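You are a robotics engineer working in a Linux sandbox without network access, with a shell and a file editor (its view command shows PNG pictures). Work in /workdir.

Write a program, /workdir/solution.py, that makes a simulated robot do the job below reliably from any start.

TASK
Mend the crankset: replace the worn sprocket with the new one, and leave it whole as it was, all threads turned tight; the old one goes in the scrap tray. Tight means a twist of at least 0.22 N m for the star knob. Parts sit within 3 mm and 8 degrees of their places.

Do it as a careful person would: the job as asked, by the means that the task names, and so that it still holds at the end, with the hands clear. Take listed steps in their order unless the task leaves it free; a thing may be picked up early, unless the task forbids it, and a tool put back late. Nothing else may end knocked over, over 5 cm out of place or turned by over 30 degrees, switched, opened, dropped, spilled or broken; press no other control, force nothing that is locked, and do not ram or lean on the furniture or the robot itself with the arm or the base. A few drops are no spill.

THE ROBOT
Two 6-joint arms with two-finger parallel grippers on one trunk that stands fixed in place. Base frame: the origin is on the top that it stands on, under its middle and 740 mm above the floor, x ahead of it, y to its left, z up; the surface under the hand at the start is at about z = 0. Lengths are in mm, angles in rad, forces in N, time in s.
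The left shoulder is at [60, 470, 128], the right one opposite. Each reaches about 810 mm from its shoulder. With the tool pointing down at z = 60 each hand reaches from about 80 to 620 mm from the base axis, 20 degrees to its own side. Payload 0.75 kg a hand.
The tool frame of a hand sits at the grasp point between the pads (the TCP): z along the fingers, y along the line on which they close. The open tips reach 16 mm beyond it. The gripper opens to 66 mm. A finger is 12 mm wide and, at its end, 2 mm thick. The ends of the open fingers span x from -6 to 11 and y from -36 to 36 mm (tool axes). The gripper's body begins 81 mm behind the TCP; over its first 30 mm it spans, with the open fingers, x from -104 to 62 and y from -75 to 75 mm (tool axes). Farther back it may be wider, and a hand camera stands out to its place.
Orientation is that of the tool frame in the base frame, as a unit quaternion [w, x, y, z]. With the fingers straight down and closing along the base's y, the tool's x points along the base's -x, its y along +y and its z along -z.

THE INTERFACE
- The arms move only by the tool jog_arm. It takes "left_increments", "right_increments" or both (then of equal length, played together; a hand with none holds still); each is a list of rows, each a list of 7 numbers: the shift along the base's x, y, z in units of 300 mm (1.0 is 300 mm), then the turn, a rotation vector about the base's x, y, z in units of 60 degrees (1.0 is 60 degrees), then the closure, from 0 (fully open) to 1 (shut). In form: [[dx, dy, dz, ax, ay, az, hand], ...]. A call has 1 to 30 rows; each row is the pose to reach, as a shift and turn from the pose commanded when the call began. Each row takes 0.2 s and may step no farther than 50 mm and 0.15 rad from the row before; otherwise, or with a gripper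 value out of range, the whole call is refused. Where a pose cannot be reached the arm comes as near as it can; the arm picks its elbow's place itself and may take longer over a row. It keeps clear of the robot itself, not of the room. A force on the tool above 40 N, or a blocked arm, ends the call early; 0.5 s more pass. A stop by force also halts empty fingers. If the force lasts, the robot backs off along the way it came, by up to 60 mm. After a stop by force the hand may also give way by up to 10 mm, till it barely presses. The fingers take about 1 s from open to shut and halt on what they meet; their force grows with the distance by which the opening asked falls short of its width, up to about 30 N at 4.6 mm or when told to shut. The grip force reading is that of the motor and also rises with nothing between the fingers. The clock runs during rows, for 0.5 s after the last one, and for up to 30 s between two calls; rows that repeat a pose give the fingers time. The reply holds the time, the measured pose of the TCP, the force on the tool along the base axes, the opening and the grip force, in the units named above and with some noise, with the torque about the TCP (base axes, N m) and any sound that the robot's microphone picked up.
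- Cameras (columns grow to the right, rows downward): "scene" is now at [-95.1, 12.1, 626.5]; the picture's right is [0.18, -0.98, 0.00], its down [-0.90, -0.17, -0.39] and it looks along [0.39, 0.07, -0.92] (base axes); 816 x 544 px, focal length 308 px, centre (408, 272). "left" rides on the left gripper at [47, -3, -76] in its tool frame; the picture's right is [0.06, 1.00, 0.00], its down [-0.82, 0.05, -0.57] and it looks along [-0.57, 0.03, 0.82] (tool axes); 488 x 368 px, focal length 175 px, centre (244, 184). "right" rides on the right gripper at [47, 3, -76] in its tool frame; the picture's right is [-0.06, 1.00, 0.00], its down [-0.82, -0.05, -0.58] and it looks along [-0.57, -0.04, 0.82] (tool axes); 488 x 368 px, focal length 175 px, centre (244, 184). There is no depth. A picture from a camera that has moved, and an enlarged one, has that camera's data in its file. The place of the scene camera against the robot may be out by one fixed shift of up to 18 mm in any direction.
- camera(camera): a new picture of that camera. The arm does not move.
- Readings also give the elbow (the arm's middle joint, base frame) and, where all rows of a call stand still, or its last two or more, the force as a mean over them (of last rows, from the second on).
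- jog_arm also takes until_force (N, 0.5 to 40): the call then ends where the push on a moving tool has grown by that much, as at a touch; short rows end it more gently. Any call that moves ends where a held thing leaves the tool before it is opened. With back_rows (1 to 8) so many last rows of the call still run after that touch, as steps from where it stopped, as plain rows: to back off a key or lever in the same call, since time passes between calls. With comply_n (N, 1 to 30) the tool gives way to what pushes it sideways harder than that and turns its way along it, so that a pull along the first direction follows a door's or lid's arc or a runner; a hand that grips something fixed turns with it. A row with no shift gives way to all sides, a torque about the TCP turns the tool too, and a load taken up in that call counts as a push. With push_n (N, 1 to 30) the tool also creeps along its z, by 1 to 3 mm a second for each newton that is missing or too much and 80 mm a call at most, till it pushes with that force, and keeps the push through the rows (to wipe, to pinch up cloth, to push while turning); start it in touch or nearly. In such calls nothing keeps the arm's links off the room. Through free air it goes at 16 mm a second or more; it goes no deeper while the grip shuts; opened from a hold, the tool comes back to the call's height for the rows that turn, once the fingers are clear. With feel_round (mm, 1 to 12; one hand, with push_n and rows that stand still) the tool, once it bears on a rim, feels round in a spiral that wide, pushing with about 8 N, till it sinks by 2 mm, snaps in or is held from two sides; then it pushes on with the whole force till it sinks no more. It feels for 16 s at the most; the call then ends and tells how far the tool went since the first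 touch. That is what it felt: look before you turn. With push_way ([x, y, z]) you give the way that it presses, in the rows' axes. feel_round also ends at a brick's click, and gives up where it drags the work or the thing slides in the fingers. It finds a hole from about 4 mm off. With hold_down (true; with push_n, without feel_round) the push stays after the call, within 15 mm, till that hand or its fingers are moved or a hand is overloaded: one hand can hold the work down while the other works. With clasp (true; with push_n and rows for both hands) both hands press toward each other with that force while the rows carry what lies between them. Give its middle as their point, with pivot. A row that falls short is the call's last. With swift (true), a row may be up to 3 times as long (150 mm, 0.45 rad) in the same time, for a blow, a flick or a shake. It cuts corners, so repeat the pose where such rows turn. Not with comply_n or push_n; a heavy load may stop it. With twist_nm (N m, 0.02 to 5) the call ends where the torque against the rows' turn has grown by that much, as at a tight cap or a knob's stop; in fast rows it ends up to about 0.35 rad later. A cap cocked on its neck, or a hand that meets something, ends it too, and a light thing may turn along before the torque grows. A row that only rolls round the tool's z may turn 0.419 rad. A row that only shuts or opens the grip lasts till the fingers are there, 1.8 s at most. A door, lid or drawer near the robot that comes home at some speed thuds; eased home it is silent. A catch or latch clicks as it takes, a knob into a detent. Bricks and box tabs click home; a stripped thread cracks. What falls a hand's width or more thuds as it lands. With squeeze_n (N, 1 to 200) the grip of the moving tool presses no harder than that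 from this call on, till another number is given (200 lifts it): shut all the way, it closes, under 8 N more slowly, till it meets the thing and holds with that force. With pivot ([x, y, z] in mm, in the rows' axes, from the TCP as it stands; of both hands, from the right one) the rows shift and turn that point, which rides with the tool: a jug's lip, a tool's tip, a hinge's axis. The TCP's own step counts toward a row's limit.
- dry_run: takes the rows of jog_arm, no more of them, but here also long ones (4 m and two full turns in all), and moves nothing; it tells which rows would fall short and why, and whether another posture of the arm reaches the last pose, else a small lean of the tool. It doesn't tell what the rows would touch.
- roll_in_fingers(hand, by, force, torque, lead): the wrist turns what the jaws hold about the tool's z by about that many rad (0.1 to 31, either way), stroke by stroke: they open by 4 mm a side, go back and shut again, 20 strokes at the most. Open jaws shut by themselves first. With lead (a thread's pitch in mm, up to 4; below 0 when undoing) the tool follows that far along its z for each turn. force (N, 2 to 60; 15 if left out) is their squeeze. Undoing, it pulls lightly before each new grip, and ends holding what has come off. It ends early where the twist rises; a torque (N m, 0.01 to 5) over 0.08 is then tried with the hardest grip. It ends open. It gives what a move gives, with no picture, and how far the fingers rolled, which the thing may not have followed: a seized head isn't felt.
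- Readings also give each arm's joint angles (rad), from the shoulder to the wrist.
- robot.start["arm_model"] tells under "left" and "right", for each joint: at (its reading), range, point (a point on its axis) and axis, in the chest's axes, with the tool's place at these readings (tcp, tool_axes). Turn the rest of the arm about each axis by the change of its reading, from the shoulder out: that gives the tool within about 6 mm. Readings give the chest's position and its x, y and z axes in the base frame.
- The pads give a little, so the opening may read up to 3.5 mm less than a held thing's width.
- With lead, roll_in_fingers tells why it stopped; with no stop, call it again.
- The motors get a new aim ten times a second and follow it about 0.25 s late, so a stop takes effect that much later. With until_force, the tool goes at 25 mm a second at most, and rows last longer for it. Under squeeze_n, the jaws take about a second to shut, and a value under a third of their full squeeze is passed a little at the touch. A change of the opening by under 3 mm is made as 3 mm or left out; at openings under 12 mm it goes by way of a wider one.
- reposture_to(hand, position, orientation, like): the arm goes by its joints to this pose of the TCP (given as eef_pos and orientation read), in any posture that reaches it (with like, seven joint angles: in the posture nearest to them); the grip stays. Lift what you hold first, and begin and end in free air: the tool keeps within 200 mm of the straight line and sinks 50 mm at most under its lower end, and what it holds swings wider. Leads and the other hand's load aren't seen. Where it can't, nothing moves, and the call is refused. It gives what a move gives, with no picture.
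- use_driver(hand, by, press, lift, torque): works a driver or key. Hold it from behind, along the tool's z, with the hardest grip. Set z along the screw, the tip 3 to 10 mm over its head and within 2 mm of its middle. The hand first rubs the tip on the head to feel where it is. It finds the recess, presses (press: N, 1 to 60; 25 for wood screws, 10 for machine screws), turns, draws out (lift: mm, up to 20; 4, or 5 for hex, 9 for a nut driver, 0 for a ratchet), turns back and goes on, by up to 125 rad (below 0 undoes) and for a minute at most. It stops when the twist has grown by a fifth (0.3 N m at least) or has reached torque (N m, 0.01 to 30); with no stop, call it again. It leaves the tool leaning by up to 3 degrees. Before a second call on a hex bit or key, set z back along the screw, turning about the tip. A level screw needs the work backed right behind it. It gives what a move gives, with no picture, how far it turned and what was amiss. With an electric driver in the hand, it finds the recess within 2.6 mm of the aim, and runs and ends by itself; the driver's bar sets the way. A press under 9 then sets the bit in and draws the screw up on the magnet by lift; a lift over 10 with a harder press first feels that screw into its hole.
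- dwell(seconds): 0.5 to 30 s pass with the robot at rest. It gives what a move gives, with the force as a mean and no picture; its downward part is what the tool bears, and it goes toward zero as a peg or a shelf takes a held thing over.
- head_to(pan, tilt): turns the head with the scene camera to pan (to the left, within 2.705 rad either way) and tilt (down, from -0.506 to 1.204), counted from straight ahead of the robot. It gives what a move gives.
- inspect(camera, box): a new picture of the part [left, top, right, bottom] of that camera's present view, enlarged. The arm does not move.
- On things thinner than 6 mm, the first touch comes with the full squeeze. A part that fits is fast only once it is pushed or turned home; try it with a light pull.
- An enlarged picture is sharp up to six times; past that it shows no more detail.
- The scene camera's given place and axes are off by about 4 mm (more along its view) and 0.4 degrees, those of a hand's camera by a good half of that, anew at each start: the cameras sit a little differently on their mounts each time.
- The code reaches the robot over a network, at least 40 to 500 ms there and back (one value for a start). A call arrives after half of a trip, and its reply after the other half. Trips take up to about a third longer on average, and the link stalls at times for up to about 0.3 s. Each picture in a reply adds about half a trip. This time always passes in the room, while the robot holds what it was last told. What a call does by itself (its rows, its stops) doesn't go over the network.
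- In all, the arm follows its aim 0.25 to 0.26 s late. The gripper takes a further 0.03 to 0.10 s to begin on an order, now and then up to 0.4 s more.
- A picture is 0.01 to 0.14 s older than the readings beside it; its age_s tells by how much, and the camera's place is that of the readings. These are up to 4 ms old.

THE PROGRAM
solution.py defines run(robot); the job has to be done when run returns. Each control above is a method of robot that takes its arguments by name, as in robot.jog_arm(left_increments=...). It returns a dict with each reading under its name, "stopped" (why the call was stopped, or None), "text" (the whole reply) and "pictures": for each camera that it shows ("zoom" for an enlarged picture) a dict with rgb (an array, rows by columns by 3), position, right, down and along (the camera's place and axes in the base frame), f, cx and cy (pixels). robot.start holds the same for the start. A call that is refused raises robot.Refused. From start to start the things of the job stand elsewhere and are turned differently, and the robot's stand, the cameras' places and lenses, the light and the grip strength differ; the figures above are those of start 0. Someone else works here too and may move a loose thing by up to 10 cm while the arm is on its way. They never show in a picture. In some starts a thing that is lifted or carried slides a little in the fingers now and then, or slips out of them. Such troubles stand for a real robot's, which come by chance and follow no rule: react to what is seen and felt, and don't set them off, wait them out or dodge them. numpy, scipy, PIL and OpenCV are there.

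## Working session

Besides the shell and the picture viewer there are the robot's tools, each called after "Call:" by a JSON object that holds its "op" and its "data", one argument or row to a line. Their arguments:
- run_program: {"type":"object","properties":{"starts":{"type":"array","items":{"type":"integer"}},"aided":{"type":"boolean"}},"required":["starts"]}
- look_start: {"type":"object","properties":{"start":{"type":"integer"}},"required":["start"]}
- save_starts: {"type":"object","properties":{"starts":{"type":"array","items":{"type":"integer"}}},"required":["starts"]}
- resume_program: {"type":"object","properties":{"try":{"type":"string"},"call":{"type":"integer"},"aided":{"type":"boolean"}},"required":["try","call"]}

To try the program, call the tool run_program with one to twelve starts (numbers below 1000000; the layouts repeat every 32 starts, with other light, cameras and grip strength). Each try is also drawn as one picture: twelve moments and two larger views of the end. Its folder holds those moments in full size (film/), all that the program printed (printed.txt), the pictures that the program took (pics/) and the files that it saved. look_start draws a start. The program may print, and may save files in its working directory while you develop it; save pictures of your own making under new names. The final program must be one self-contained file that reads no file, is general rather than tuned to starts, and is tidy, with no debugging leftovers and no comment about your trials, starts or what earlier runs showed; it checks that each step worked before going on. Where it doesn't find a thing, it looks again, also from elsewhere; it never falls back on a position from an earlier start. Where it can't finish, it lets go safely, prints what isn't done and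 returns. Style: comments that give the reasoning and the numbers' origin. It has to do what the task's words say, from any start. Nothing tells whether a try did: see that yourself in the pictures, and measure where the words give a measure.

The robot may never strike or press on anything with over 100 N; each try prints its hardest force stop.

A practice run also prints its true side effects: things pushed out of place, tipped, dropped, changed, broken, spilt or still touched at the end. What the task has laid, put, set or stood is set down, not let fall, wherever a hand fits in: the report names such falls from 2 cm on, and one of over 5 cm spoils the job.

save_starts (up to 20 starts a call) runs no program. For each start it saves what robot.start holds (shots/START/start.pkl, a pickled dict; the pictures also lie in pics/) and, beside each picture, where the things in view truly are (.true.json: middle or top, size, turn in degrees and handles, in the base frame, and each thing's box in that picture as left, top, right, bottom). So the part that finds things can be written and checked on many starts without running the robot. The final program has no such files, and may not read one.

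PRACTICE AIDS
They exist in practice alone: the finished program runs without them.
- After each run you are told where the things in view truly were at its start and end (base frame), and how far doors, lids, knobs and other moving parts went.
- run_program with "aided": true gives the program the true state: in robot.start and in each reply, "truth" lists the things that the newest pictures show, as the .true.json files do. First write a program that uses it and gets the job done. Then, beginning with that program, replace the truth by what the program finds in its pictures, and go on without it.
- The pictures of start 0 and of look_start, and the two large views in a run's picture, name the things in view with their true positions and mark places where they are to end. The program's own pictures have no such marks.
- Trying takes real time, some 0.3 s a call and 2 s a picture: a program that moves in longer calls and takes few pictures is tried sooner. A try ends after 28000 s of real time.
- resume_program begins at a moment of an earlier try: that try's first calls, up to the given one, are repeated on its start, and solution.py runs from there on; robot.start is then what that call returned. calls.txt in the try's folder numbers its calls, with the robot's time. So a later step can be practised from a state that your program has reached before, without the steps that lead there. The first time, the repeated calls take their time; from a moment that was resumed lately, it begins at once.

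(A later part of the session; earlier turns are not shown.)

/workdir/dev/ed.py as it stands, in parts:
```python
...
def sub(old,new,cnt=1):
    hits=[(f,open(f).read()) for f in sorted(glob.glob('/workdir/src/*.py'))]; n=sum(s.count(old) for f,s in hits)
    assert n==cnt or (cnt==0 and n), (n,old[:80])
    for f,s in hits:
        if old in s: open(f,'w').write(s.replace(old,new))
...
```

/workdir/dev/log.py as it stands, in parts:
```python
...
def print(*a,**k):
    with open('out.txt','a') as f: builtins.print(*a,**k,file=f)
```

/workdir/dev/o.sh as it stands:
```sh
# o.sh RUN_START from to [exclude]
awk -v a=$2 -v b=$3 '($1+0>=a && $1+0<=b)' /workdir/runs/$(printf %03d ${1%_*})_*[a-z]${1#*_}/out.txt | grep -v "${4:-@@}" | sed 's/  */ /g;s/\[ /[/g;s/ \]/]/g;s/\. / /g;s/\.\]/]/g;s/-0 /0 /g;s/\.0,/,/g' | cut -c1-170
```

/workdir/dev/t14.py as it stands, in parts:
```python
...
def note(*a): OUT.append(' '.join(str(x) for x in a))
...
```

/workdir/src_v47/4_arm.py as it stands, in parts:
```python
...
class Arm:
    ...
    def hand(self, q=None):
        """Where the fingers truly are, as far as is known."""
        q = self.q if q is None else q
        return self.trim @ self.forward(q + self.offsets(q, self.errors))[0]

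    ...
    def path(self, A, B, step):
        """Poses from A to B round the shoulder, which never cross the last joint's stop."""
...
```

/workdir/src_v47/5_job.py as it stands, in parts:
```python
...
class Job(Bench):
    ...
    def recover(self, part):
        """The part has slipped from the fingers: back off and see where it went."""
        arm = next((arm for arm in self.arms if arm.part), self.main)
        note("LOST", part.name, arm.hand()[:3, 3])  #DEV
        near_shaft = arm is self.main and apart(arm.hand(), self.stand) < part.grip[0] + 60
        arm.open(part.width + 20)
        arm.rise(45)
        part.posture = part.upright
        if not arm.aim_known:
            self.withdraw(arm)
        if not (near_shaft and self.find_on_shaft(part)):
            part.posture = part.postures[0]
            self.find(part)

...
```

Call:
{"op": "run_program", "data": {
  "starts": [160,161,162,163,164,165,166,167,168,169,170,171]
}}

```text
start 160: the program ran to its end; ended at 921 s after 589 calls; force stops 0; side effects: none; picture: runs/049_start160/film.png
truly, at the start (base frame, mm): new sprocket middle [19.0, -202.0, 11.0], turned -49.0 degrees; shaft spacer middle [150.0, -140.0, 80.0], turned -90.0 degrees; crank arm middle [102.0, -140.0, 122.0], turned -180.0 degrees; star knob middle [150.0, -140.0, 119.0], turned -90.0 degrees; worn sprocket middle [150.0, -140.0, 61.0], turned -90.0 degrees; scrap tray top [130.0, 260.0, 4.0], turned -90.0 degrees; sealed grease tub middle [520.0, -420.0, 30.0], turned -103.0 degrees; scrap tray middle [130.0, 260.0, 16.0], turned -90.0 degrees; leaflet middle [407.0, -20.0, 133.0], turned -79.0 degrees
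truly, at the end (base frame, mm): new sprocket middle [150.0, -140.0, 61.0], turned -90.0 degrees; shaft spacer middle [150.0, -140.0, 80.0], turned -90.0 degrees; crank arm middle [102.0, -139.0, 122.0], turned 178.0 degrees; star knob middle [150.0, -140.0, 119.0], turned -13.0 degrees; worn sprocket middle [127.0, 259.0, 15.0], turned -89.0 degrees; scrap tray top [130.0, 260.0, 4.0], turned -90.0 degrees; sealed grease tub middle [520.0, -420.0, 30.0], turned -103.0 degrees; scrap tray middle [130.0, 260.0, 16.0], turned -90.0 degrees
The new sprocket is on, the star knob is tight and the worn one is in the tray.

start 161: the program ran to its end; ended at 1040 s after 595 calls; force stops 0; side effects: none; picture: runs/049_start161/film.png
truly, at the start (base frame, mm): new sprocket middle [156.0, -9.0, 11.0], turned 86.0 degrees; shaft spacer middle [50.0, 240.0, 80.0], turned 90.0 degrees; crank arm middle [98.0, 240.0, 122.0], turned 0.0 degrees; star knob middle [50.0, 240.0, 119.0], turned 90.0 degrees; worn sprocket middle [50.0, 240.0, 61.0], turned 90.0 degrees; scrap tray top [70.0, -160.0, 4.0], turned 90.0 degrees
truly, at the end (base frame, mm): new sprocket middle [50.0, 240.0, 61.0], turned 0.0 degrees; shaft spacer middle [50.0, 240.0, 80.0], turned 90.0 degrees; crank arm middle [98.0, 239.0, 122.0], turned -2.0 degrees; star knob middle [50.0, 240.0, 119.0], turned -165.0 degrees; worn sprocket middle [68.0, -160.0, 15.0], turned 90.0 degrees; scrap tray top [70.0, -160.0, 4.0], turned 90.0 degrees
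The new sprocket is on, the star knob is tight and the worn one is in the tray.

start 162: the program ran to its end; ended at 1029 s after 614 calls; force stops 0; side effects: none; picture: runs/049_start162/film.png
truly, at the start (base frame, mm): new sprocket middle [154.0, 80.0, 11.0], turned -145.0 degrees; shaft spacer middle [50.0, 240.0, 80.0], turned 90.0 degrees; crank arm middle [98.0, 240.0, 122.0], turned 0.0 degrees; star knob middle [50.0, 240.0, 119.0], turned 90.0 degrees; worn sprocket middle [50.0, 240.0, 61.0], turned 90.0 degrees; scrap tray top [70.0, -160.0, 4.0], turned 90.0 degrees
truly, at the end (base frame, mm): new sprocket middle [50.0, 240.0, 61.0], turned -180.0 degrees; shaft spacer middle [50.0, 240.0, 80.0], turned 90.0 degrees; crank arm middle [98.0, 239.0, 122.0], turned -1.0 degrees; star knob middle [50.0, 240.0, 119.0], turned -162.0 degrees; worn sprocket middle [69.0, -160.0, 15.0], turned 90.0 degrees; scrap tray top [70.0, -160.0, 4.0], turned 90.0 degrees
The new sprocket is on, the star knob is tight and the worn one is in the tray.

start 163: the program ran to its end; ended at 1065 s after 561 calls; force stops 0; side effects: none; picture: runs/049_start163/film.png
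truly, at the start (base frame, mm): new sprocket middle [186.0, 177.0, 11.0], turned -108.0 degrees; shaft spacer middle [50.0, 240.0, 80.0], turned 90.0 degrees; crank arm middle [98.0, 240.0, 122.0], turned 0.0 degrees; star knob middle [50.0, 240.0, 119.0], turned 90.0 degrees; worn sprocket middle [50.0, 240.0, 61.0], turned 90.0 degrees; scrap tray top [70.0, -160.0, 4.0], turned 90.0 degrees
truly, at the end (base frame, mm): new sprocket middle [50.0, 240.0, 61.0], turned -90.0 degrees; shaft spacer middle [50.0, 240.0, 80.0], turned 90.0 degrees; crank arm middle [98.0, 238.0, 122.0], turned -2.0 degrees; star knob middle [50.0, 240.0, 119.0], turned -165.0 degrees; worn sprocket middle [69.0, -161.0, 15.0], turned 89.0 degrees; scrap tray top [70.0, -160.0, 4.0], turned 90.0 degrees
The new sprocket is on, the star knob is tight and the worn one is in the tray.

start 164: the program ran to its end; ended at 879 s after 582 calls; force stops 0; side effects: none; picture: runs/049_start164/film.png
truly, at the start (base frame, mm): new sprocket middle [165.0, 46.0, 11.0], turned -145.0 degrees; shaft spacer middle [100.0, 190.0, 80.0], turned 90.0 degrees; crank arm middle [148.0, 190.0, 122.0], turned 0.0 degrees; star knob middle [100.0, 190.0, 119.0], turned 90.0 degrees; worn sprocket middle [100.0, 190.0, 61.0], turned 90.0 degrees; scrap tray top [120.0, -210.0, 4.0], turned 90.0 degrees; scrap tray middle [120.0, -210.0, 16.0], turned 90.0 degrees
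truly, at the end (base frame, mm): new sprocket middle [100.0, 190.0, 61.0], turned -180.0 degrees; shaft spacer middle [100.0, 190.0, 80.0], turned 90.0 degrees; crank arm middle [148.0, 188.0, 122.0], turned -2.0 degrees; star knob middle [100.0, 190.0, 119.0], turned -164.0 degrees; worn sprocket middle [119.0, -210.0, 15.0], turned 91.0 degrees; scrap tray top [120.0, -210.0, 4.0], turned 90.0 degrees; scrap tray middle [120.0, -210.0, 16.0], turned 90.0 degrees
The new sprocket is on, the star knob is tight and the worn one is in the tray.

start 165: the program ran to its end; ended at 883 s after 582 calls; force stops 0; side effects: none; picture: runs/049_start165/film.png
truly, at the start (base frame, mm): new sprocket middle [194.0, 68.0, 11.0], turned 98.0 degrees; shaft spacer middle [100.0, 240.0, 80.0], turned 90.0 degrees; crank arm middle [148.0, 240.0, 122.0], turned 0.0 degrees; star knob middle [100.0, 240.0, 119.0], turned 90.0 degrees; worn sprocket middle [100.0, 240.0, 61.0], turned 90.0 degrees; scrap tray top [120.0, -160.0, 4.0], turned 90.0 degrees
truly, at the end (base frame, mm): new sprocket middle [100.0, 240.0, 61.0], turned 90.0 degrees; shaft spacer middle [100.0, 240.0, 80.0], turned 90.0 degrees; crank arm middle [148.0, 238.0, 122.0], turned -3.0 degrees; star knob middle [100.0, 240.0, 119.0], turned 137.0 degrees; worn sprocket middle [119.0, -160.0, 15.0], turned 89.0 degrees; scrap tray top [120.0, -160.0, 4.0], turned 90.0 degrees
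The new sprocket is on, the star knob is tight and the worn one is in the tray.

start 166: the program ran to its end; ended at 914 s after 574 calls; force stops 0; side effects: none; picture: runs/049_start166/film.png
truly, at the start (base frame, mm): new sprocket middle [152.0, 24.0, 11.0], turned 152.0 degrees; shaft spacer middle [100.0, 190.0, 80.0], turned 90.0 degrees; crank arm middle [148.0, 190.0, 122.0], turned 0.0 degrees; star knob middle [100.0, 190.0, 119.0], turned 90.0 degrees; worn sprocket middle [100.0, 190.0, 61.0], turned 90.0 degrees; scrap tray top [120.0, -210.0, 4.0], turned 90.0 degrees; scrap tray middle [120.0, -210.0, 16.0], turned 90.0 degrees
truly, at the end (base frame, mm): new sprocket middle [100.0, 190.0, 61.0], turned -180.0 degrees; shaft spacer middle [100.0, 190.0, 80.0], turned 90.0 degrees; crank arm middle [148.0, 189.0, 122.0], turned -2.0 degrees; star knob middle [100.0, 190.0, 119.0], turned -164.0 degrees; worn sprocket middle [118.0, -209.0, 15.0], turned 90.0 degrees; scrap tray top [120.0, -210.0, 4.0], turned 90.0 degrees; scrap tray middle [120.0, -210.0, 16.0], turned 90.0 degrees
The new sprocket is on, the star knob is tight and the worn one is in the tray.

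start 167: the program ran to its end; ended at 919 s after 601 calls; force stops 0; side effects: none; picture: runs/049_start167/film.png
truly, at the start (base frame, mm): new sprocket middle [230.0, 0.0, 11.0], turned -85.0 degrees; shaft spacer middle [100.0, 140.0, 80.0], turned 90.0 degrees; crank arm middle [148.0, 140.0, 122.0], turned 0.0 degrees; star knob middle [100.0, 140.0, 119.0], turned 90.0 degrees; worn sprocket middle [100.0, 140.0, 61.0], turned 90.0 degrees; scrap tray top [120.0, -260.0, 4.0], turned 90.0 degrees; scrap tray middle [120.0, -260.0, 16.0], turned 90.0 degrees
truly, at the end (base frame, mm): new sprocket middle [100.0, 140.0, 61.0], turned -90.0 degrees; shaft spacer middle [100.0, 140.0, 80.0], turned 90.0 degrees; crank arm middle [148.0, 139.0, 122.0], turned -2.0 degrees; star knob middle [100.0, 140.0, 119.0], turned -135.0 degrees; worn sprocket middle [117.0, -260.0, 15.0], turned 89.0 degrees; scrap tray top [120.0, -260.0, 4.0], turned 90.0 degrees; scrap tray middle [120.0, -260.0, 16.0], turned 90.0 degrees
The new sprocket is on, the star knob is tight and the worn one is in the tray.

start 168: the program ran to its end; ended at 1011 s after 638 calls; force stops 0; side effects: none; picture: runs/049_start168/film.png
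truly, at the start (base frame, mm): new sprocket middle [149.0, -34.0, 11.0], turned -82.0 degrees; shaft spacer middle [150.0, -240.0, 80.0], turned -90.0 degrees; crank arm middle [102.0, -240.0, 122.0], turned -180.0 degrees; star knob middle [150.0, -240.0, 119.0], turned -90.0 degrees; worn sprocket middle [150.0, -240.0, 61.0], turned -90.0 degrees; scrap tray top [130.0, 160.0, 4.0], turned -90.0 degrees; sealed grease tub middle [520.0, -520.0, 30.0], turned -103.0 degrees
truly, at the end (base frame, mm): new sprocket middle [150.0, -240.0, 61.0], turned -89.0 degrees; shaft spacer middle [150.0, -240.0, 80.0], turned -90.0 degrees; crank arm middle [102.0, -238.0, 122.0], turned 178.0 degrees; star knob middle [150.0, -240.0, 119.0], turned 116.0 degrees; worn sprocket middle [132.0, 161.0, 15.0], turned -90.0 degrees; scrap tray top [130.0, 160.0, 4.0], turned -90.0 degrees; sealed grease tub middle [520.0, -520.0, 30.0], turned -103.0 degrees
The new sprocket is on, the star knob is tight and the worn one is in the tray.

start 169: the program ran to its end; ended at 1043 s after 605 calls; force stops 0; side effects: none; picture: runs/049_start169/film.png
truly, at the start (base frame, mm): new sprocket middle [154.0, 240.0, 11.0], turned -67.0 degrees; shaft spacer middle [0.0, 190.0, 80.0], turned 90.0 degrees; crank arm middle [48.0, 190.0, 122.0], turned 0.0 degrees; star knob middle [0.0, 190.0, 119.0], turned 90.0 degrees; worn sprocket middle [0.0, 190.0, 61.0], turned 90.0 degrees; scrap tray top [20.0, -210.0, 4.0], turned 90.0 degrees
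truly, at the end (base frame, mm): new sprocket middle [0.0, 190.0, 61.0], turned -90.0 degrees; shaft spacer middle [0.0, 190.0, 80.0], turned 90.0 degrees; crank arm middle [48.0, 188.0, 122.0], turned -2.0 degrees; star knob middle [0.0, 190.0, 119.0], turned -176.0 degrees; worn sprocket middle [18.0, -210.0, 15.0], turned 92.0 degrees; scrap tray top [20.0, -210.0, 4.0], turned 90.0 degrees
The new sprocket is on, the star knob is tight and the worn one is in the tray.

start 170: the program ran to its end; ended at 874 s after 586 calls; force stops 0; side effects: none; picture: runs/049_start170/film.png
truly, at the start (base frame, mm): new sprocket middle [159.0, 72.0, 11.0], turned 16.0 degrees; shaft spacer middle [50.0, 240.0, 80.0], turned 90.0 degrees; crank arm middle [98.0, 240.0, 122.0], turned 0.0 degrees; star knob middle [50.0, 240.0, 119.0], turned 90.0 degrees; worn sprocket middle [50.0, 240.0, 61.0], turned 90.0 degrees; scrap tray top [70.0, -160.0, 4.0], turned 90.0 degrees
truly, at the end (base frame, mm): new sprocket middle [50.0, 240.0, 61.0], turned 0.0 degrees; shaft spacer middle [50.0, 240.0, 80.0], turned 90.0 degrees; crank arm middle [98.0, 240.0, 122.0], turned 0.0 degrees; star knob middle [50.0, 240.0, 119.0], turned 149.0 degrees; worn sprocket middle [68.0, -160.0, 15.0], turned 90.0 degrees; scrap tray top [70.0, -160.0, 4.0], turned 90.0 degrees
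The new sprocket is on, the star knob is tight and the worn one is in the tray.

start 171: the program ran to its end; ended at 977 s after 631 calls; force stops 0; side effects: none; picture: runs/049_start171/film.png
truly, at the start (base frame, mm): new sprocket middle [256.0, 109.0, 11.0], turned -153.0 degrees; shaft spacer middle [100.0, 190.0, 80.0], turned 90.0 degrees; crank arm middle [148.0, 190.0, 122.0], turned 0.0 degrees; star knob middle [100.0, 190.0, 119.0], turned 90.0 degrees; worn sprocket middle [100.0, 190.0, 61.0], turned 90.0 degrees; scrap tray top [120.0, -210.0, 4.0], turned 90.0 degrees; scrap tray middle [120.0, -210.0, 16.0], turned 90.0 degrees
truly, at the end (base frame, mm): new sprocket middle [100.0, 190.0, 61.0], turned 180.0 degrees; shaft spacer middle [100.0, 190.0, 80.0], turned 90.0 degrees; crank arm middle [148.0, 189.0, 122.0], turned -2.0 degrees; star knob middle [100.0, 190.0, 119.0], turned -165.0 degrees; worn sprocket middle [117.0, -210.0, 15.0], turned 89.0 degrees; scrap tray top [120.0, -210.0, 4.0], turned 90.0 degrees; scrap tray middle [120.0, -210.0, 16.0], turned 90.0 degrees
The new sprocket is on, the star knob is tight and the worn one is in the tray.
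```

View /workdir/runs/049_start168/film.png

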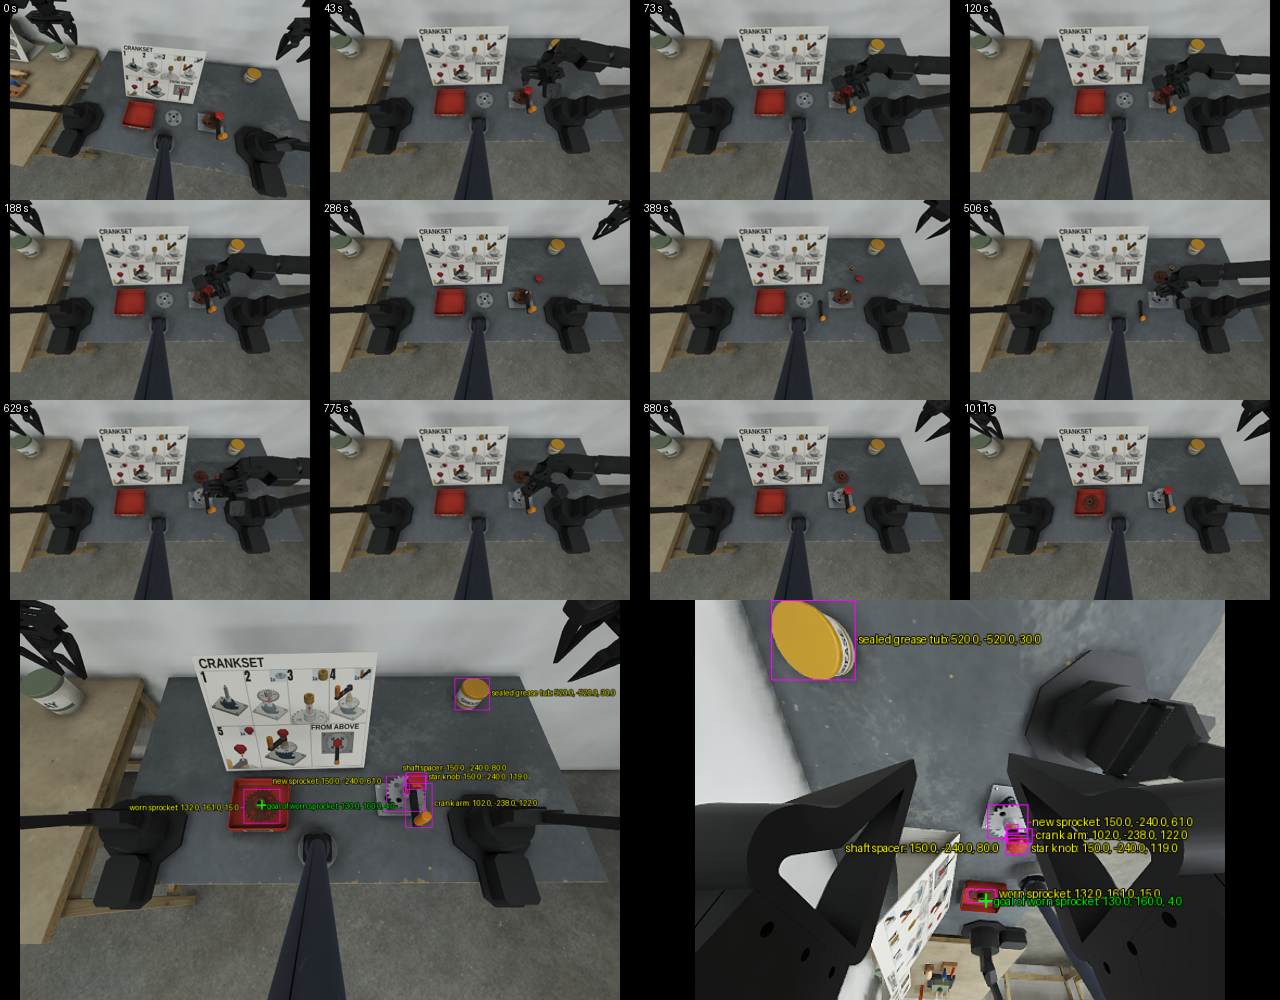

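```bash
cd /workdir; ls runs/049_start168; head -5 runs/049_start168/calls.txt | cut -c1-250; for d in runs/049_*; do echo $d $(grep -ci "left the tool\|thud\|crack" $d/calls.txt) $(grep -ci "stopped" $d/calls.txt); done
```

```text
calls.txt
film
film.png
pics
printed.txt
solution.py
1 1.3 s head_to
2 1.4 s camera
3 1.8 s inspect
4 2.5 s camera
5 2.8 s inspect
runs/049_start160 0 0
runs/049_start161 0 0
runs/049_start162 0 0
runs/049_start163 0 0
runs/049_start164 0 0
runs/049_start165 0 0
runs/049_start166 0 0
runs/049_start167 0 0
runs/049_start168 0 0
runs/049_start169 0 0
runs/049_start170 0 0
runs/049_start171 0 0
```

```bash
cd /workdir; python3 - <<'E'
import sys; sys.path.insert(0,'dev')
from ed import *
sub('''        note("LOST", part.name, arm.hand()[:3, 3])  #DEV
''','''        print(f"The {part.name} has slipped from the fingers; looking for it.")
        note("LOST", part.name, arm.hand()[:3, 3])  #DEV
''')
E
grep -n -B3 -A3 "has slipped from the fingers; look" src/5_job.py; bash dev/build.sh
```

```text
828-    def recover(self, part):
829-        """The part has slipped from the fingers: back off and see where it went."""
830-        arm = next((arm for arm in self.arms if arm.part), self.main)
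831:        print(f"The {part.name} has slipped from the fingers; looking for it.")
832-        note("LOST", part.name, arm.hand()[:3, 3])  #DEV
833-        near_shaft = arm is self.main and apart(arm.hand(), self.stand) < part.grip[0] + 60
834-        arm.open(part.width + 20)
2053 solution.py
```

Call:
{"op": "run_program", "data": {
  "starts": [172,173,174,175,176,157,158,159,177,178,179,180],
  "aided": true
}}

```text
start 172: the program ran to its end; ended at 1065 s after 660 calls; force stops 0; side effects: none; picture: runs/050_start172/film.png
truly, at the start (base frame, mm): new sprocket middle [210.0, -30.0, 11.0], turned -37.0 degrees; shaft spacer middle [150.0, -240.0, 80.0], turned -90.0 degrees; crank arm middle [102.0, -240.0, 122.0], turned -180.0 degrees; star knob middle [150.0, -240.0, 119.0], turned -90.0 degrees; worn sprocket middle [150.0, -240.0, 61.0], turned -90.0 degrees; scrap tray top [130.0, 160.0, 4.0], turned -90.0 degrees; leaflet middle [439.0, -108.0, 133.0], turned -99.0 degrees; sealed grease tub middle [520.0, -520.0, 30.0], turned -103.0 degrees
truly, at the end (base frame, mm): new sprocket middle [150.0, -240.0, 61.0], turned 0.0 degrees; shaft spacer middle [150.0, -240.0, 80.0], turned -180.0 degrees; crank arm middle [102.0, -239.0, 122.0], turned 178.0 degrees; star knob middle [150.0, -240.0, 119.0], turned 105.0 degrees; worn sprocket middle [130.0, 162.0, 15.0], turned 89.0 degrees; scrap tray top [130.0, 160.0, 4.0], turned -90.0 degrees; sealed grease tub middle [520.0, -520.0, 30.0], turned -103.0 degrees
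The new sprocket is on, the star knob is tight and the worn one is in the tray.
calls 661 time 1065.1 cpu 40

start 173: the program ran to its end; ended at 934 s after 569 calls; force stops 0; side effects: none; picture: runs/050_start173/film.png
truly, at the start (base frame, mm): new sprocket middle [192.0, 0.0, 11.0], turned -111.0 degrees; shaft spacer middle [100.0, 190.0, 80.0], turned 90.0 degrees; crank arm middle [148.0, 190.0, 122.0], turned 0.0 degrees; star knob middle [100.0, 190.0, 119.0], turned 90.0 degrees; worn sprocket middle [100.0, 190.0, 61.0], turned 90.0 degrees; scrap tray top [120.0, -210.0, 4.0], turned 90.0 degrees; scrap tray middle [120.0, -210.0, 16.0], turned 90.0 degrees
truly, at the end (base frame, mm): new sprocket middle [100.0, 190.0, 61.0], turned -90.0 degrees; shaft spacer middle [100.0, 190.0, 80.0], turned 90.0 degrees; crank arm middle [148.0, 188.0, 122.0], turned -2.0 degrees; star knob middle [100.0, 190.0, 119.0], turned -163.0 degrees; worn sprocket middle [118.0, -212.0, 15.0], turned 89.0 degrees; scrap tray top [120.0, -210.0, 4.0], turned 90.0 degrees; scrap tray middle [120.0, -210.0, 16.0], turned 90.0 degrees
The new sprocket is on, the star knob is tight and the worn one is in the tray.
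calls 570 time 933.8 cpu 25

start 174: the program ran to its end; ended at 668 s after 376 calls; force stops 0; side effects: cd spacer on the floor; picture: runs/050_start174/film.png
truly, at the start (base frame, mm): new sprocket middle [133.0, 122.0, 11.0], turned -93.0 degrees; shaft spacer middle [0.0, 240.0, 80.0], turned 90.0 degrees; crank arm middle [48.0, 240.0, 122.0], turned 0.0 degrees; star knob middle [0.0, 240.0, 119.0], turned 90.0 degrees; worn sprocket middle [0.0, 240.0, 61.0], turned 90.0 degrees; scrap tray top [20.0, -160.0, 4.0], turned 90.0 degrees
truly, at the end (base frame, mm): new sprocket middle [0.0, 240.0, 61.0], turned -90.0 degrees; shaft spacer middle [762.0, 274.0, -727.0], turned 42.0 degrees; crank arm middle [-114.0, 286.0, 32.0], turned 90.0 degrees; star knob middle [19.0, 118.0, 14.0], turned 73.0 degrees; worn sprocket middle [136.0, -10.0, 11.0], turned 90.0 degrees; scrap tray top [20.0, -160.0, 4.0], turned 90.0 degrees
The spacer has slipped from the fingers; looking for it.
Stopped: the right arm's way is blocked. Not done: fit the spacer; fit the crank; fit the star knob; scrap the worn sprocket.
calls 377 time 668.2 cpu 33

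start 175: the program ran to its end; ended at 1199 s after 625 calls; force stops 0; side effects: none; picture: runs/050_start175/film.png
truly, at the start (base frame, mm): new sprocket middle [23.0, -168.0, 11.0], turned -89.0 degrees; shaft spacer middle [150.0, -240.0, 80.0], turned -90.0 degrees; crank arm middle [102.0, -240.0, 122.0], turned -180.0 degrees; star knob middle [150.0, -240.0, 119.0], turned -90.0 degrees; worn sprocket middle [150.0, -240.0, 61.0], turned -90.0 degrees; scrap tray top [130.0, 160.0, 4.0], turned -90.0 degrees; sealed grease tub middle [520.0, -520.0, 30.0], turned -103.0 degrees
truly, at the end (base frame, mm): new sprocket middle [150.0, -240.0, 61.0], turned -90.0 degrees; shaft spacer middle [150.0, -240.0, 80.0], turned -90.0 degrees; crank arm middle [102.0, -239.0, 122.0], turned 179.0 degrees; star knob middle [150.0, -240.0, 119.0], turned 79.0 degrees; worn sprocket middle [128.0, 160.0, 15.0], turned -106.0 degrees; scrap tray top [130.0, 160.0, 4.0], turned -90.0 degrees; sealed grease tub middle [520.0, -520.0, 30.0], turned -103.0 degrees
The worn sprocket has slipped from the fingers; looking for it.
The crank has slipped from the fingers; looking for it.
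The new sprocket is on, the star knob is tight and the worn one is in the tray.
calls 626 time 1198.7 cpu 69

start 176: the program ran to its end; ended at 967 s after 573 calls; force stops 0; side effects: none; picture: runs/050_start176/film.png
truly, at the start (base frame, mm): new sprocket middle [207.0, 100.0, 11.0], turned -23.0 degrees; shaft spacer middle [100.0, 190.0, 80.0], turned 90.0 degrees; crank arm middle [148.0, 190.0, 122.0], turned 0.0 degrees; star knob middle [100.0, 190.0, 119.0], turned 90.0 degrees; worn sprocket middle [100.0, 190.0, 61.0], turned 90.0 degrees; scrap tray top [120.0, -210.0, 4.0], turned 90.0 degrees; scrap tray middle [120.0, -210.0, 16.0], turned 90.0 degrees
truly, at the end (base frame, mm): new sprocket middle [100.0, 190.0, 61.0], turned 0.0 degrees; shaft spacer middle [100.0, 190.0, 80.0], turned 90.0 degrees; crank arm middle [148.0, 190.0, 122.0], turned 0.0 degrees; star knob middle [100.0, 190.0, 119.0], turned 175.0 degrees; worn sprocket middle [119.0, -211.0, 15.0], turned 91.0 degrees; scrap tray top [120.0, -210.0, 4.0], turned 90.0 degrees; scrap tray middle [120.0, -210.0, 16.0], turned 90.0 degrees
The new sprocket is on, the star knob is tight and the worn one is in the tray.
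calls 574 time 967.3 cpu 27

start 157: the program ran to its end; ended at 941 s after 602 calls; force stops 0; side effects: none; picture: runs/050_start157/film.png
truly, at the start (base frame, mm): new sprocket middle [172.0, 66.0, 11.0], turned 40.0 degrees; shaft spacer middle [150.0, 240.0, 80.0], turned 90.0 degrees; crank arm middle [198.0, 240.0, 122.0], turned 0.0 degrees; star knob middle [150.0, 240.0, 119.0], turned 90.0 degrees; worn sprocket middle [150.0, 240.0, 61.0], turned 90.0 degrees; scrap tray top [170.0, -160.0, 4.0], turned 90.0 degrees
truly, at the end (base frame, mm): new sprocket middle [150.0, 240.0, 61.0], turned -180.0 degrees; shaft spacer middle [150.0, 240.0, 80.0], turned 90.0 degrees; crank arm middle [198.0, 239.0, 122.0], turned -1.0 degrees; star knob middle [150.0, 240.0, 119.0], turned -149.0 degrees; worn sprocket middle [168.0, -160.0, 15.0], turned 90.0 degrees; scrap tray top [170.0, -160.0, 4.0], turned 90.0 degrees
The new sprocket has slipped from the fingers; looking for it.
The new sprocket is on, the star knob is tight and the worn one is in the tray.
calls 603 time 940.8 cpu 30

start 158: the program ran to its end; ended at 1107 s after 572 calls; force stops 0; side effects: none; picture: runs/050_start158/film.png
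truly, at the start (base frame, mm): new sprocket middle [-1.0, -170.0, 11.0], turned 96.0 degrees; shaft spacer middle [150.0, -240.0, 80.0], turned -90.0 degrees; crank arm middle [102.0, -240.0, 122.0], turned -180.0 degrees; star knob middle [150.0, -240.0, 119.0], turned -90.0 degrees; worn sprocket middle [150.0, -240.0, 61.0], turned -90.0 degrees; scrap tray top [130.0, 160.0, 4.0], turned -90.0 degrees
truly, at the end (base frame, mm): new sprocket middle [150.0, -240.0, 61.0], turned 90.0 degrees; shaft spacer middle [150.0, -240.0, 80.0], turned -90.0 degrees; crank arm middle [102.0, -239.0, 122.0], turned 178.0 degrees; star knob middle [150.0, -240.0, 119.0], turned -29.0 degrees; worn sprocket middle [129.0, 159.0, 15.0], turned -90.0 degrees; scrap tray top [130.0, 160.0, 4.0], turned -90.0 degrees; sealed grease tub middle [520.0, -520.0, 30.0], turned -103.0 degrees
The new sprocket is on, the star knob is tight and the worn one is in the tray.
calls 573 time 1106.5 cpu 32

start 159: the program ran to its end; ended at 1008 s after 672 calls; force stops 0; side effects: none; picture: runs/050_start159/film.png
truly, at the start (base frame, mm): new sprocket middle [193.0, 118.0, 11.0], turned 150.0 degrees; shaft spacer middle [50.0, 240.0, 80.0], turned 90.0 degrees; crank arm middle [98.0, 240.0, 122.0], turned 0.0 degrees; star knob middle [50.0, 240.0, 119.0], turned 90.0 degrees; worn sprocket middle [50.0, 240.0, 61.0], turned 90.0 degrees; scrap tray top [70.0, -160.0, 4.0], turned 90.0 degrees
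truly, at the end (base frame, mm): new sprocket middle [50.0, 240.0, 61.0], turned 180.0 degrees; shaft spacer middle [50.0, 240.0, 80.0], turned -179.0 degrees; crank arm middle [98.0, 240.0, 122.0], turned 0.0 degrees; star knob middle [50.0, 240.0, 119.0], turned -164.0 degrees; worn sprocket middle [69.0, -160.0, 15.0], turned 93.0 degrees; scrap tray top [70.0, -160.0, 4.0], turned 90.0 degrees
The spacer has slipped from the fingers; looking for it.
The new sprocket is on, the star knob is tight and the worn one is in the tray.
calls 673 time 1008.0 cpu 33

start 177: the program ran to its end; ended at 848 s after 543 calls; force stops 0; side effects: none; picture: runs/050_start177/film.png
truly, at the start (base frame, mm): new sprocket middle [139.0, -41.0, 11.0], turned -119.0 degrees; shaft spacer middle [150.0, -240.0, 80.0], turned -90.0 degrees; crank arm middle [102.0, -240.0, 122.0], turned -180.0 degrees; star knob middle [150.0, -240.0, 119.0], turned -90.0 degrees; worn sprocket middle [150.0, -240.0, 61.0], turned -90.0 degrees; scrap tray top [130.0, 160.0, 4.0], turned -90.0 degrees; sealed grease tub middle [520.0, -520.0, 30.0], turned -103.0 degrees; leaflet middle [428.0, -170.0, 133.0], turned -91.0 degrees
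truly, at the end (base frame, mm): new sprocket middle [150.0, -240.0, 61.0], turned -180.0 degrees; shaft spacer middle [150.0, -240.0, 80.0], turned 0.0 degrees; crank arm middle [102.0, -239.0, 122.0], turned 178.0 degrees; star knob middle [150.0, -240.0, 119.0], turned 18.0 degrees; worn sprocket middle [131.0, 161.0, 15.0], turned -90.0 degrees; scrap tray top [130.0, 160.0, 4.0], turned -90.0 degrees; sealed grease tub middle [520.0, -520.0, 30.0], turned -103.0 degrees; leaflet middle [428.0, -170.0, 133.0], turned -91.0 degrees
The new sprocket is on, the star knob is tight and the worn one is in the tray.
calls 544 time 848.0 cpu 28

start 178: the program ran to its end; ended at 1008 s after 630 calls; force stops 0; side effects: none; picture: runs/050_start178/film.png
truly, at the start (base frame, mm): new sprocket middle [162.0, 35.0, 11.0], turned 159.0 degrees; shaft spacer middle [50.0, 240.0, 80.0], turned 90.0 degrees; crank arm middle [98.0, 240.0, 122.0], turned 0.0 degrees; star knob middle [50.0, 240.0, 119.0], turned 90.0 degrees; worn sprocket middle [50.0, 240.0, 61.0], turned 90.0 degrees; scrap tray top [70.0, -160.0, 4.0], turned 90.0 degrees
truly, at the end (base frame, mm): new sprocket middle [50.0, 240.0, 61.0], turned -180.0 degrees; shaft spacer middle [50.0, 240.0, 80.0], turned 90.0 degrees; crank arm middle [98.0, 239.0, 122.0], turned -2.0 degrees; star knob middle [50.0, 240.0, 119.0], turned 93.0 degrees; worn sprocket middle [68.0, -160.0, 15.0], turned 0.0 degrees; scrap tray top [70.0, -160.0, 4.0], turned 90.0 degrees
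The new sprocket is on, the star knob is tight and the worn one is in the tray.
calls 631 time 1008.0 cpu 32

start 179: the program ran to its end; ended at 993 s after 581 calls; force stops 0; side effects: none; picture: runs/050_start179/film.png
truly, at the start (base frame, mm): new sprocket middle [189.0, 8.0, 11.0], turned -146.0 degrees; shaft spacer middle [50.0, 240.0, 80.0], turned 90.0 degrees; crank arm middle [98.0, 240.0, 122.0], turned 0.0 degrees; star knob middle [50.0, 240.0, 119.0], turned 90.0 degrees; worn sprocket middle [50.0, 240.0, 61.0], turned 90.0 degrees; scrap tray top [70.0, -160.0, 4.0], turned 90.0 degrees
truly, at the end (base frame, mm): new sprocket middle [50.0, 240.0, 61.0], turned -90.0 degrees; shaft spacer middle [50.0, 240.0, 80.0], turned 90.0 degrees; crank arm middle [98.0, 238.0, 122.0], turned -2.0 degrees; star knob middle [50.0, 240.0, 119.0], turned -91.0 degrees; worn sprocket middle [68.0, -161.0, 15.0], turned 89.0 degrees; scrap tray top [70.0, -160.0, 4.0], turned 90.0 degrees
The new sprocket is on, the star knob is tight and the worn one is in the tray.
calls 582 time 992.4 cpu 27

start 180: the program ran to its end; ended at 1060 s after 626 calls; force stops 0; side effects: none; picture: runs/050_start180/film.png
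truly, at the start (base frame, mm): new sprocket middle [270.0, 16.0, 11.0], turned -78.0 degrees; shaft spacer middle [150.0, 140.0, 80.0], turned 90.0 degrees; crank arm middle [198.0, 140.0, 122.0], turned 0.0 degrees; star knob middle [150.0, 140.0, 119.0], turned 90.0 degrees; worn sprocket middle [150.0, 140.0, 61.0], turned 90.0 degrees; scrap tray top [247.0, -156.0, 4.0], turned -178.0 degrees; scrap tray middle [247.0, -156.0, 16.0], turned -178.0 degrees
truly, at the end (base frame, mm): new sprocket middle [150.0, 140.0, 61.0], turned -90.0 degrees; shaft spacer middle [150.0, 140.0, 80.0], turned 90.0 degrees; crank arm middle [198.0, 138.0, 122.0], turned -2.0 degrees; star knob middle [150.0, 140.0, 119.0], turned -148.0 degrees; worn sprocket middle [247.0, -162.0, 15.0], turned 107.0 degrees; scrap tray top [250.0, -161.0, 4.0], turned -177.0 degrees; scrap tray middle [250.0, -161.0, 16.0], turned -177.0 degrees
The worn sprocket has slipped from the fingers; looking for it.
The new sprocket is on, the star knob is tight and the worn one is in the tray.
calls 627 time 1060.0 cpu 29
```

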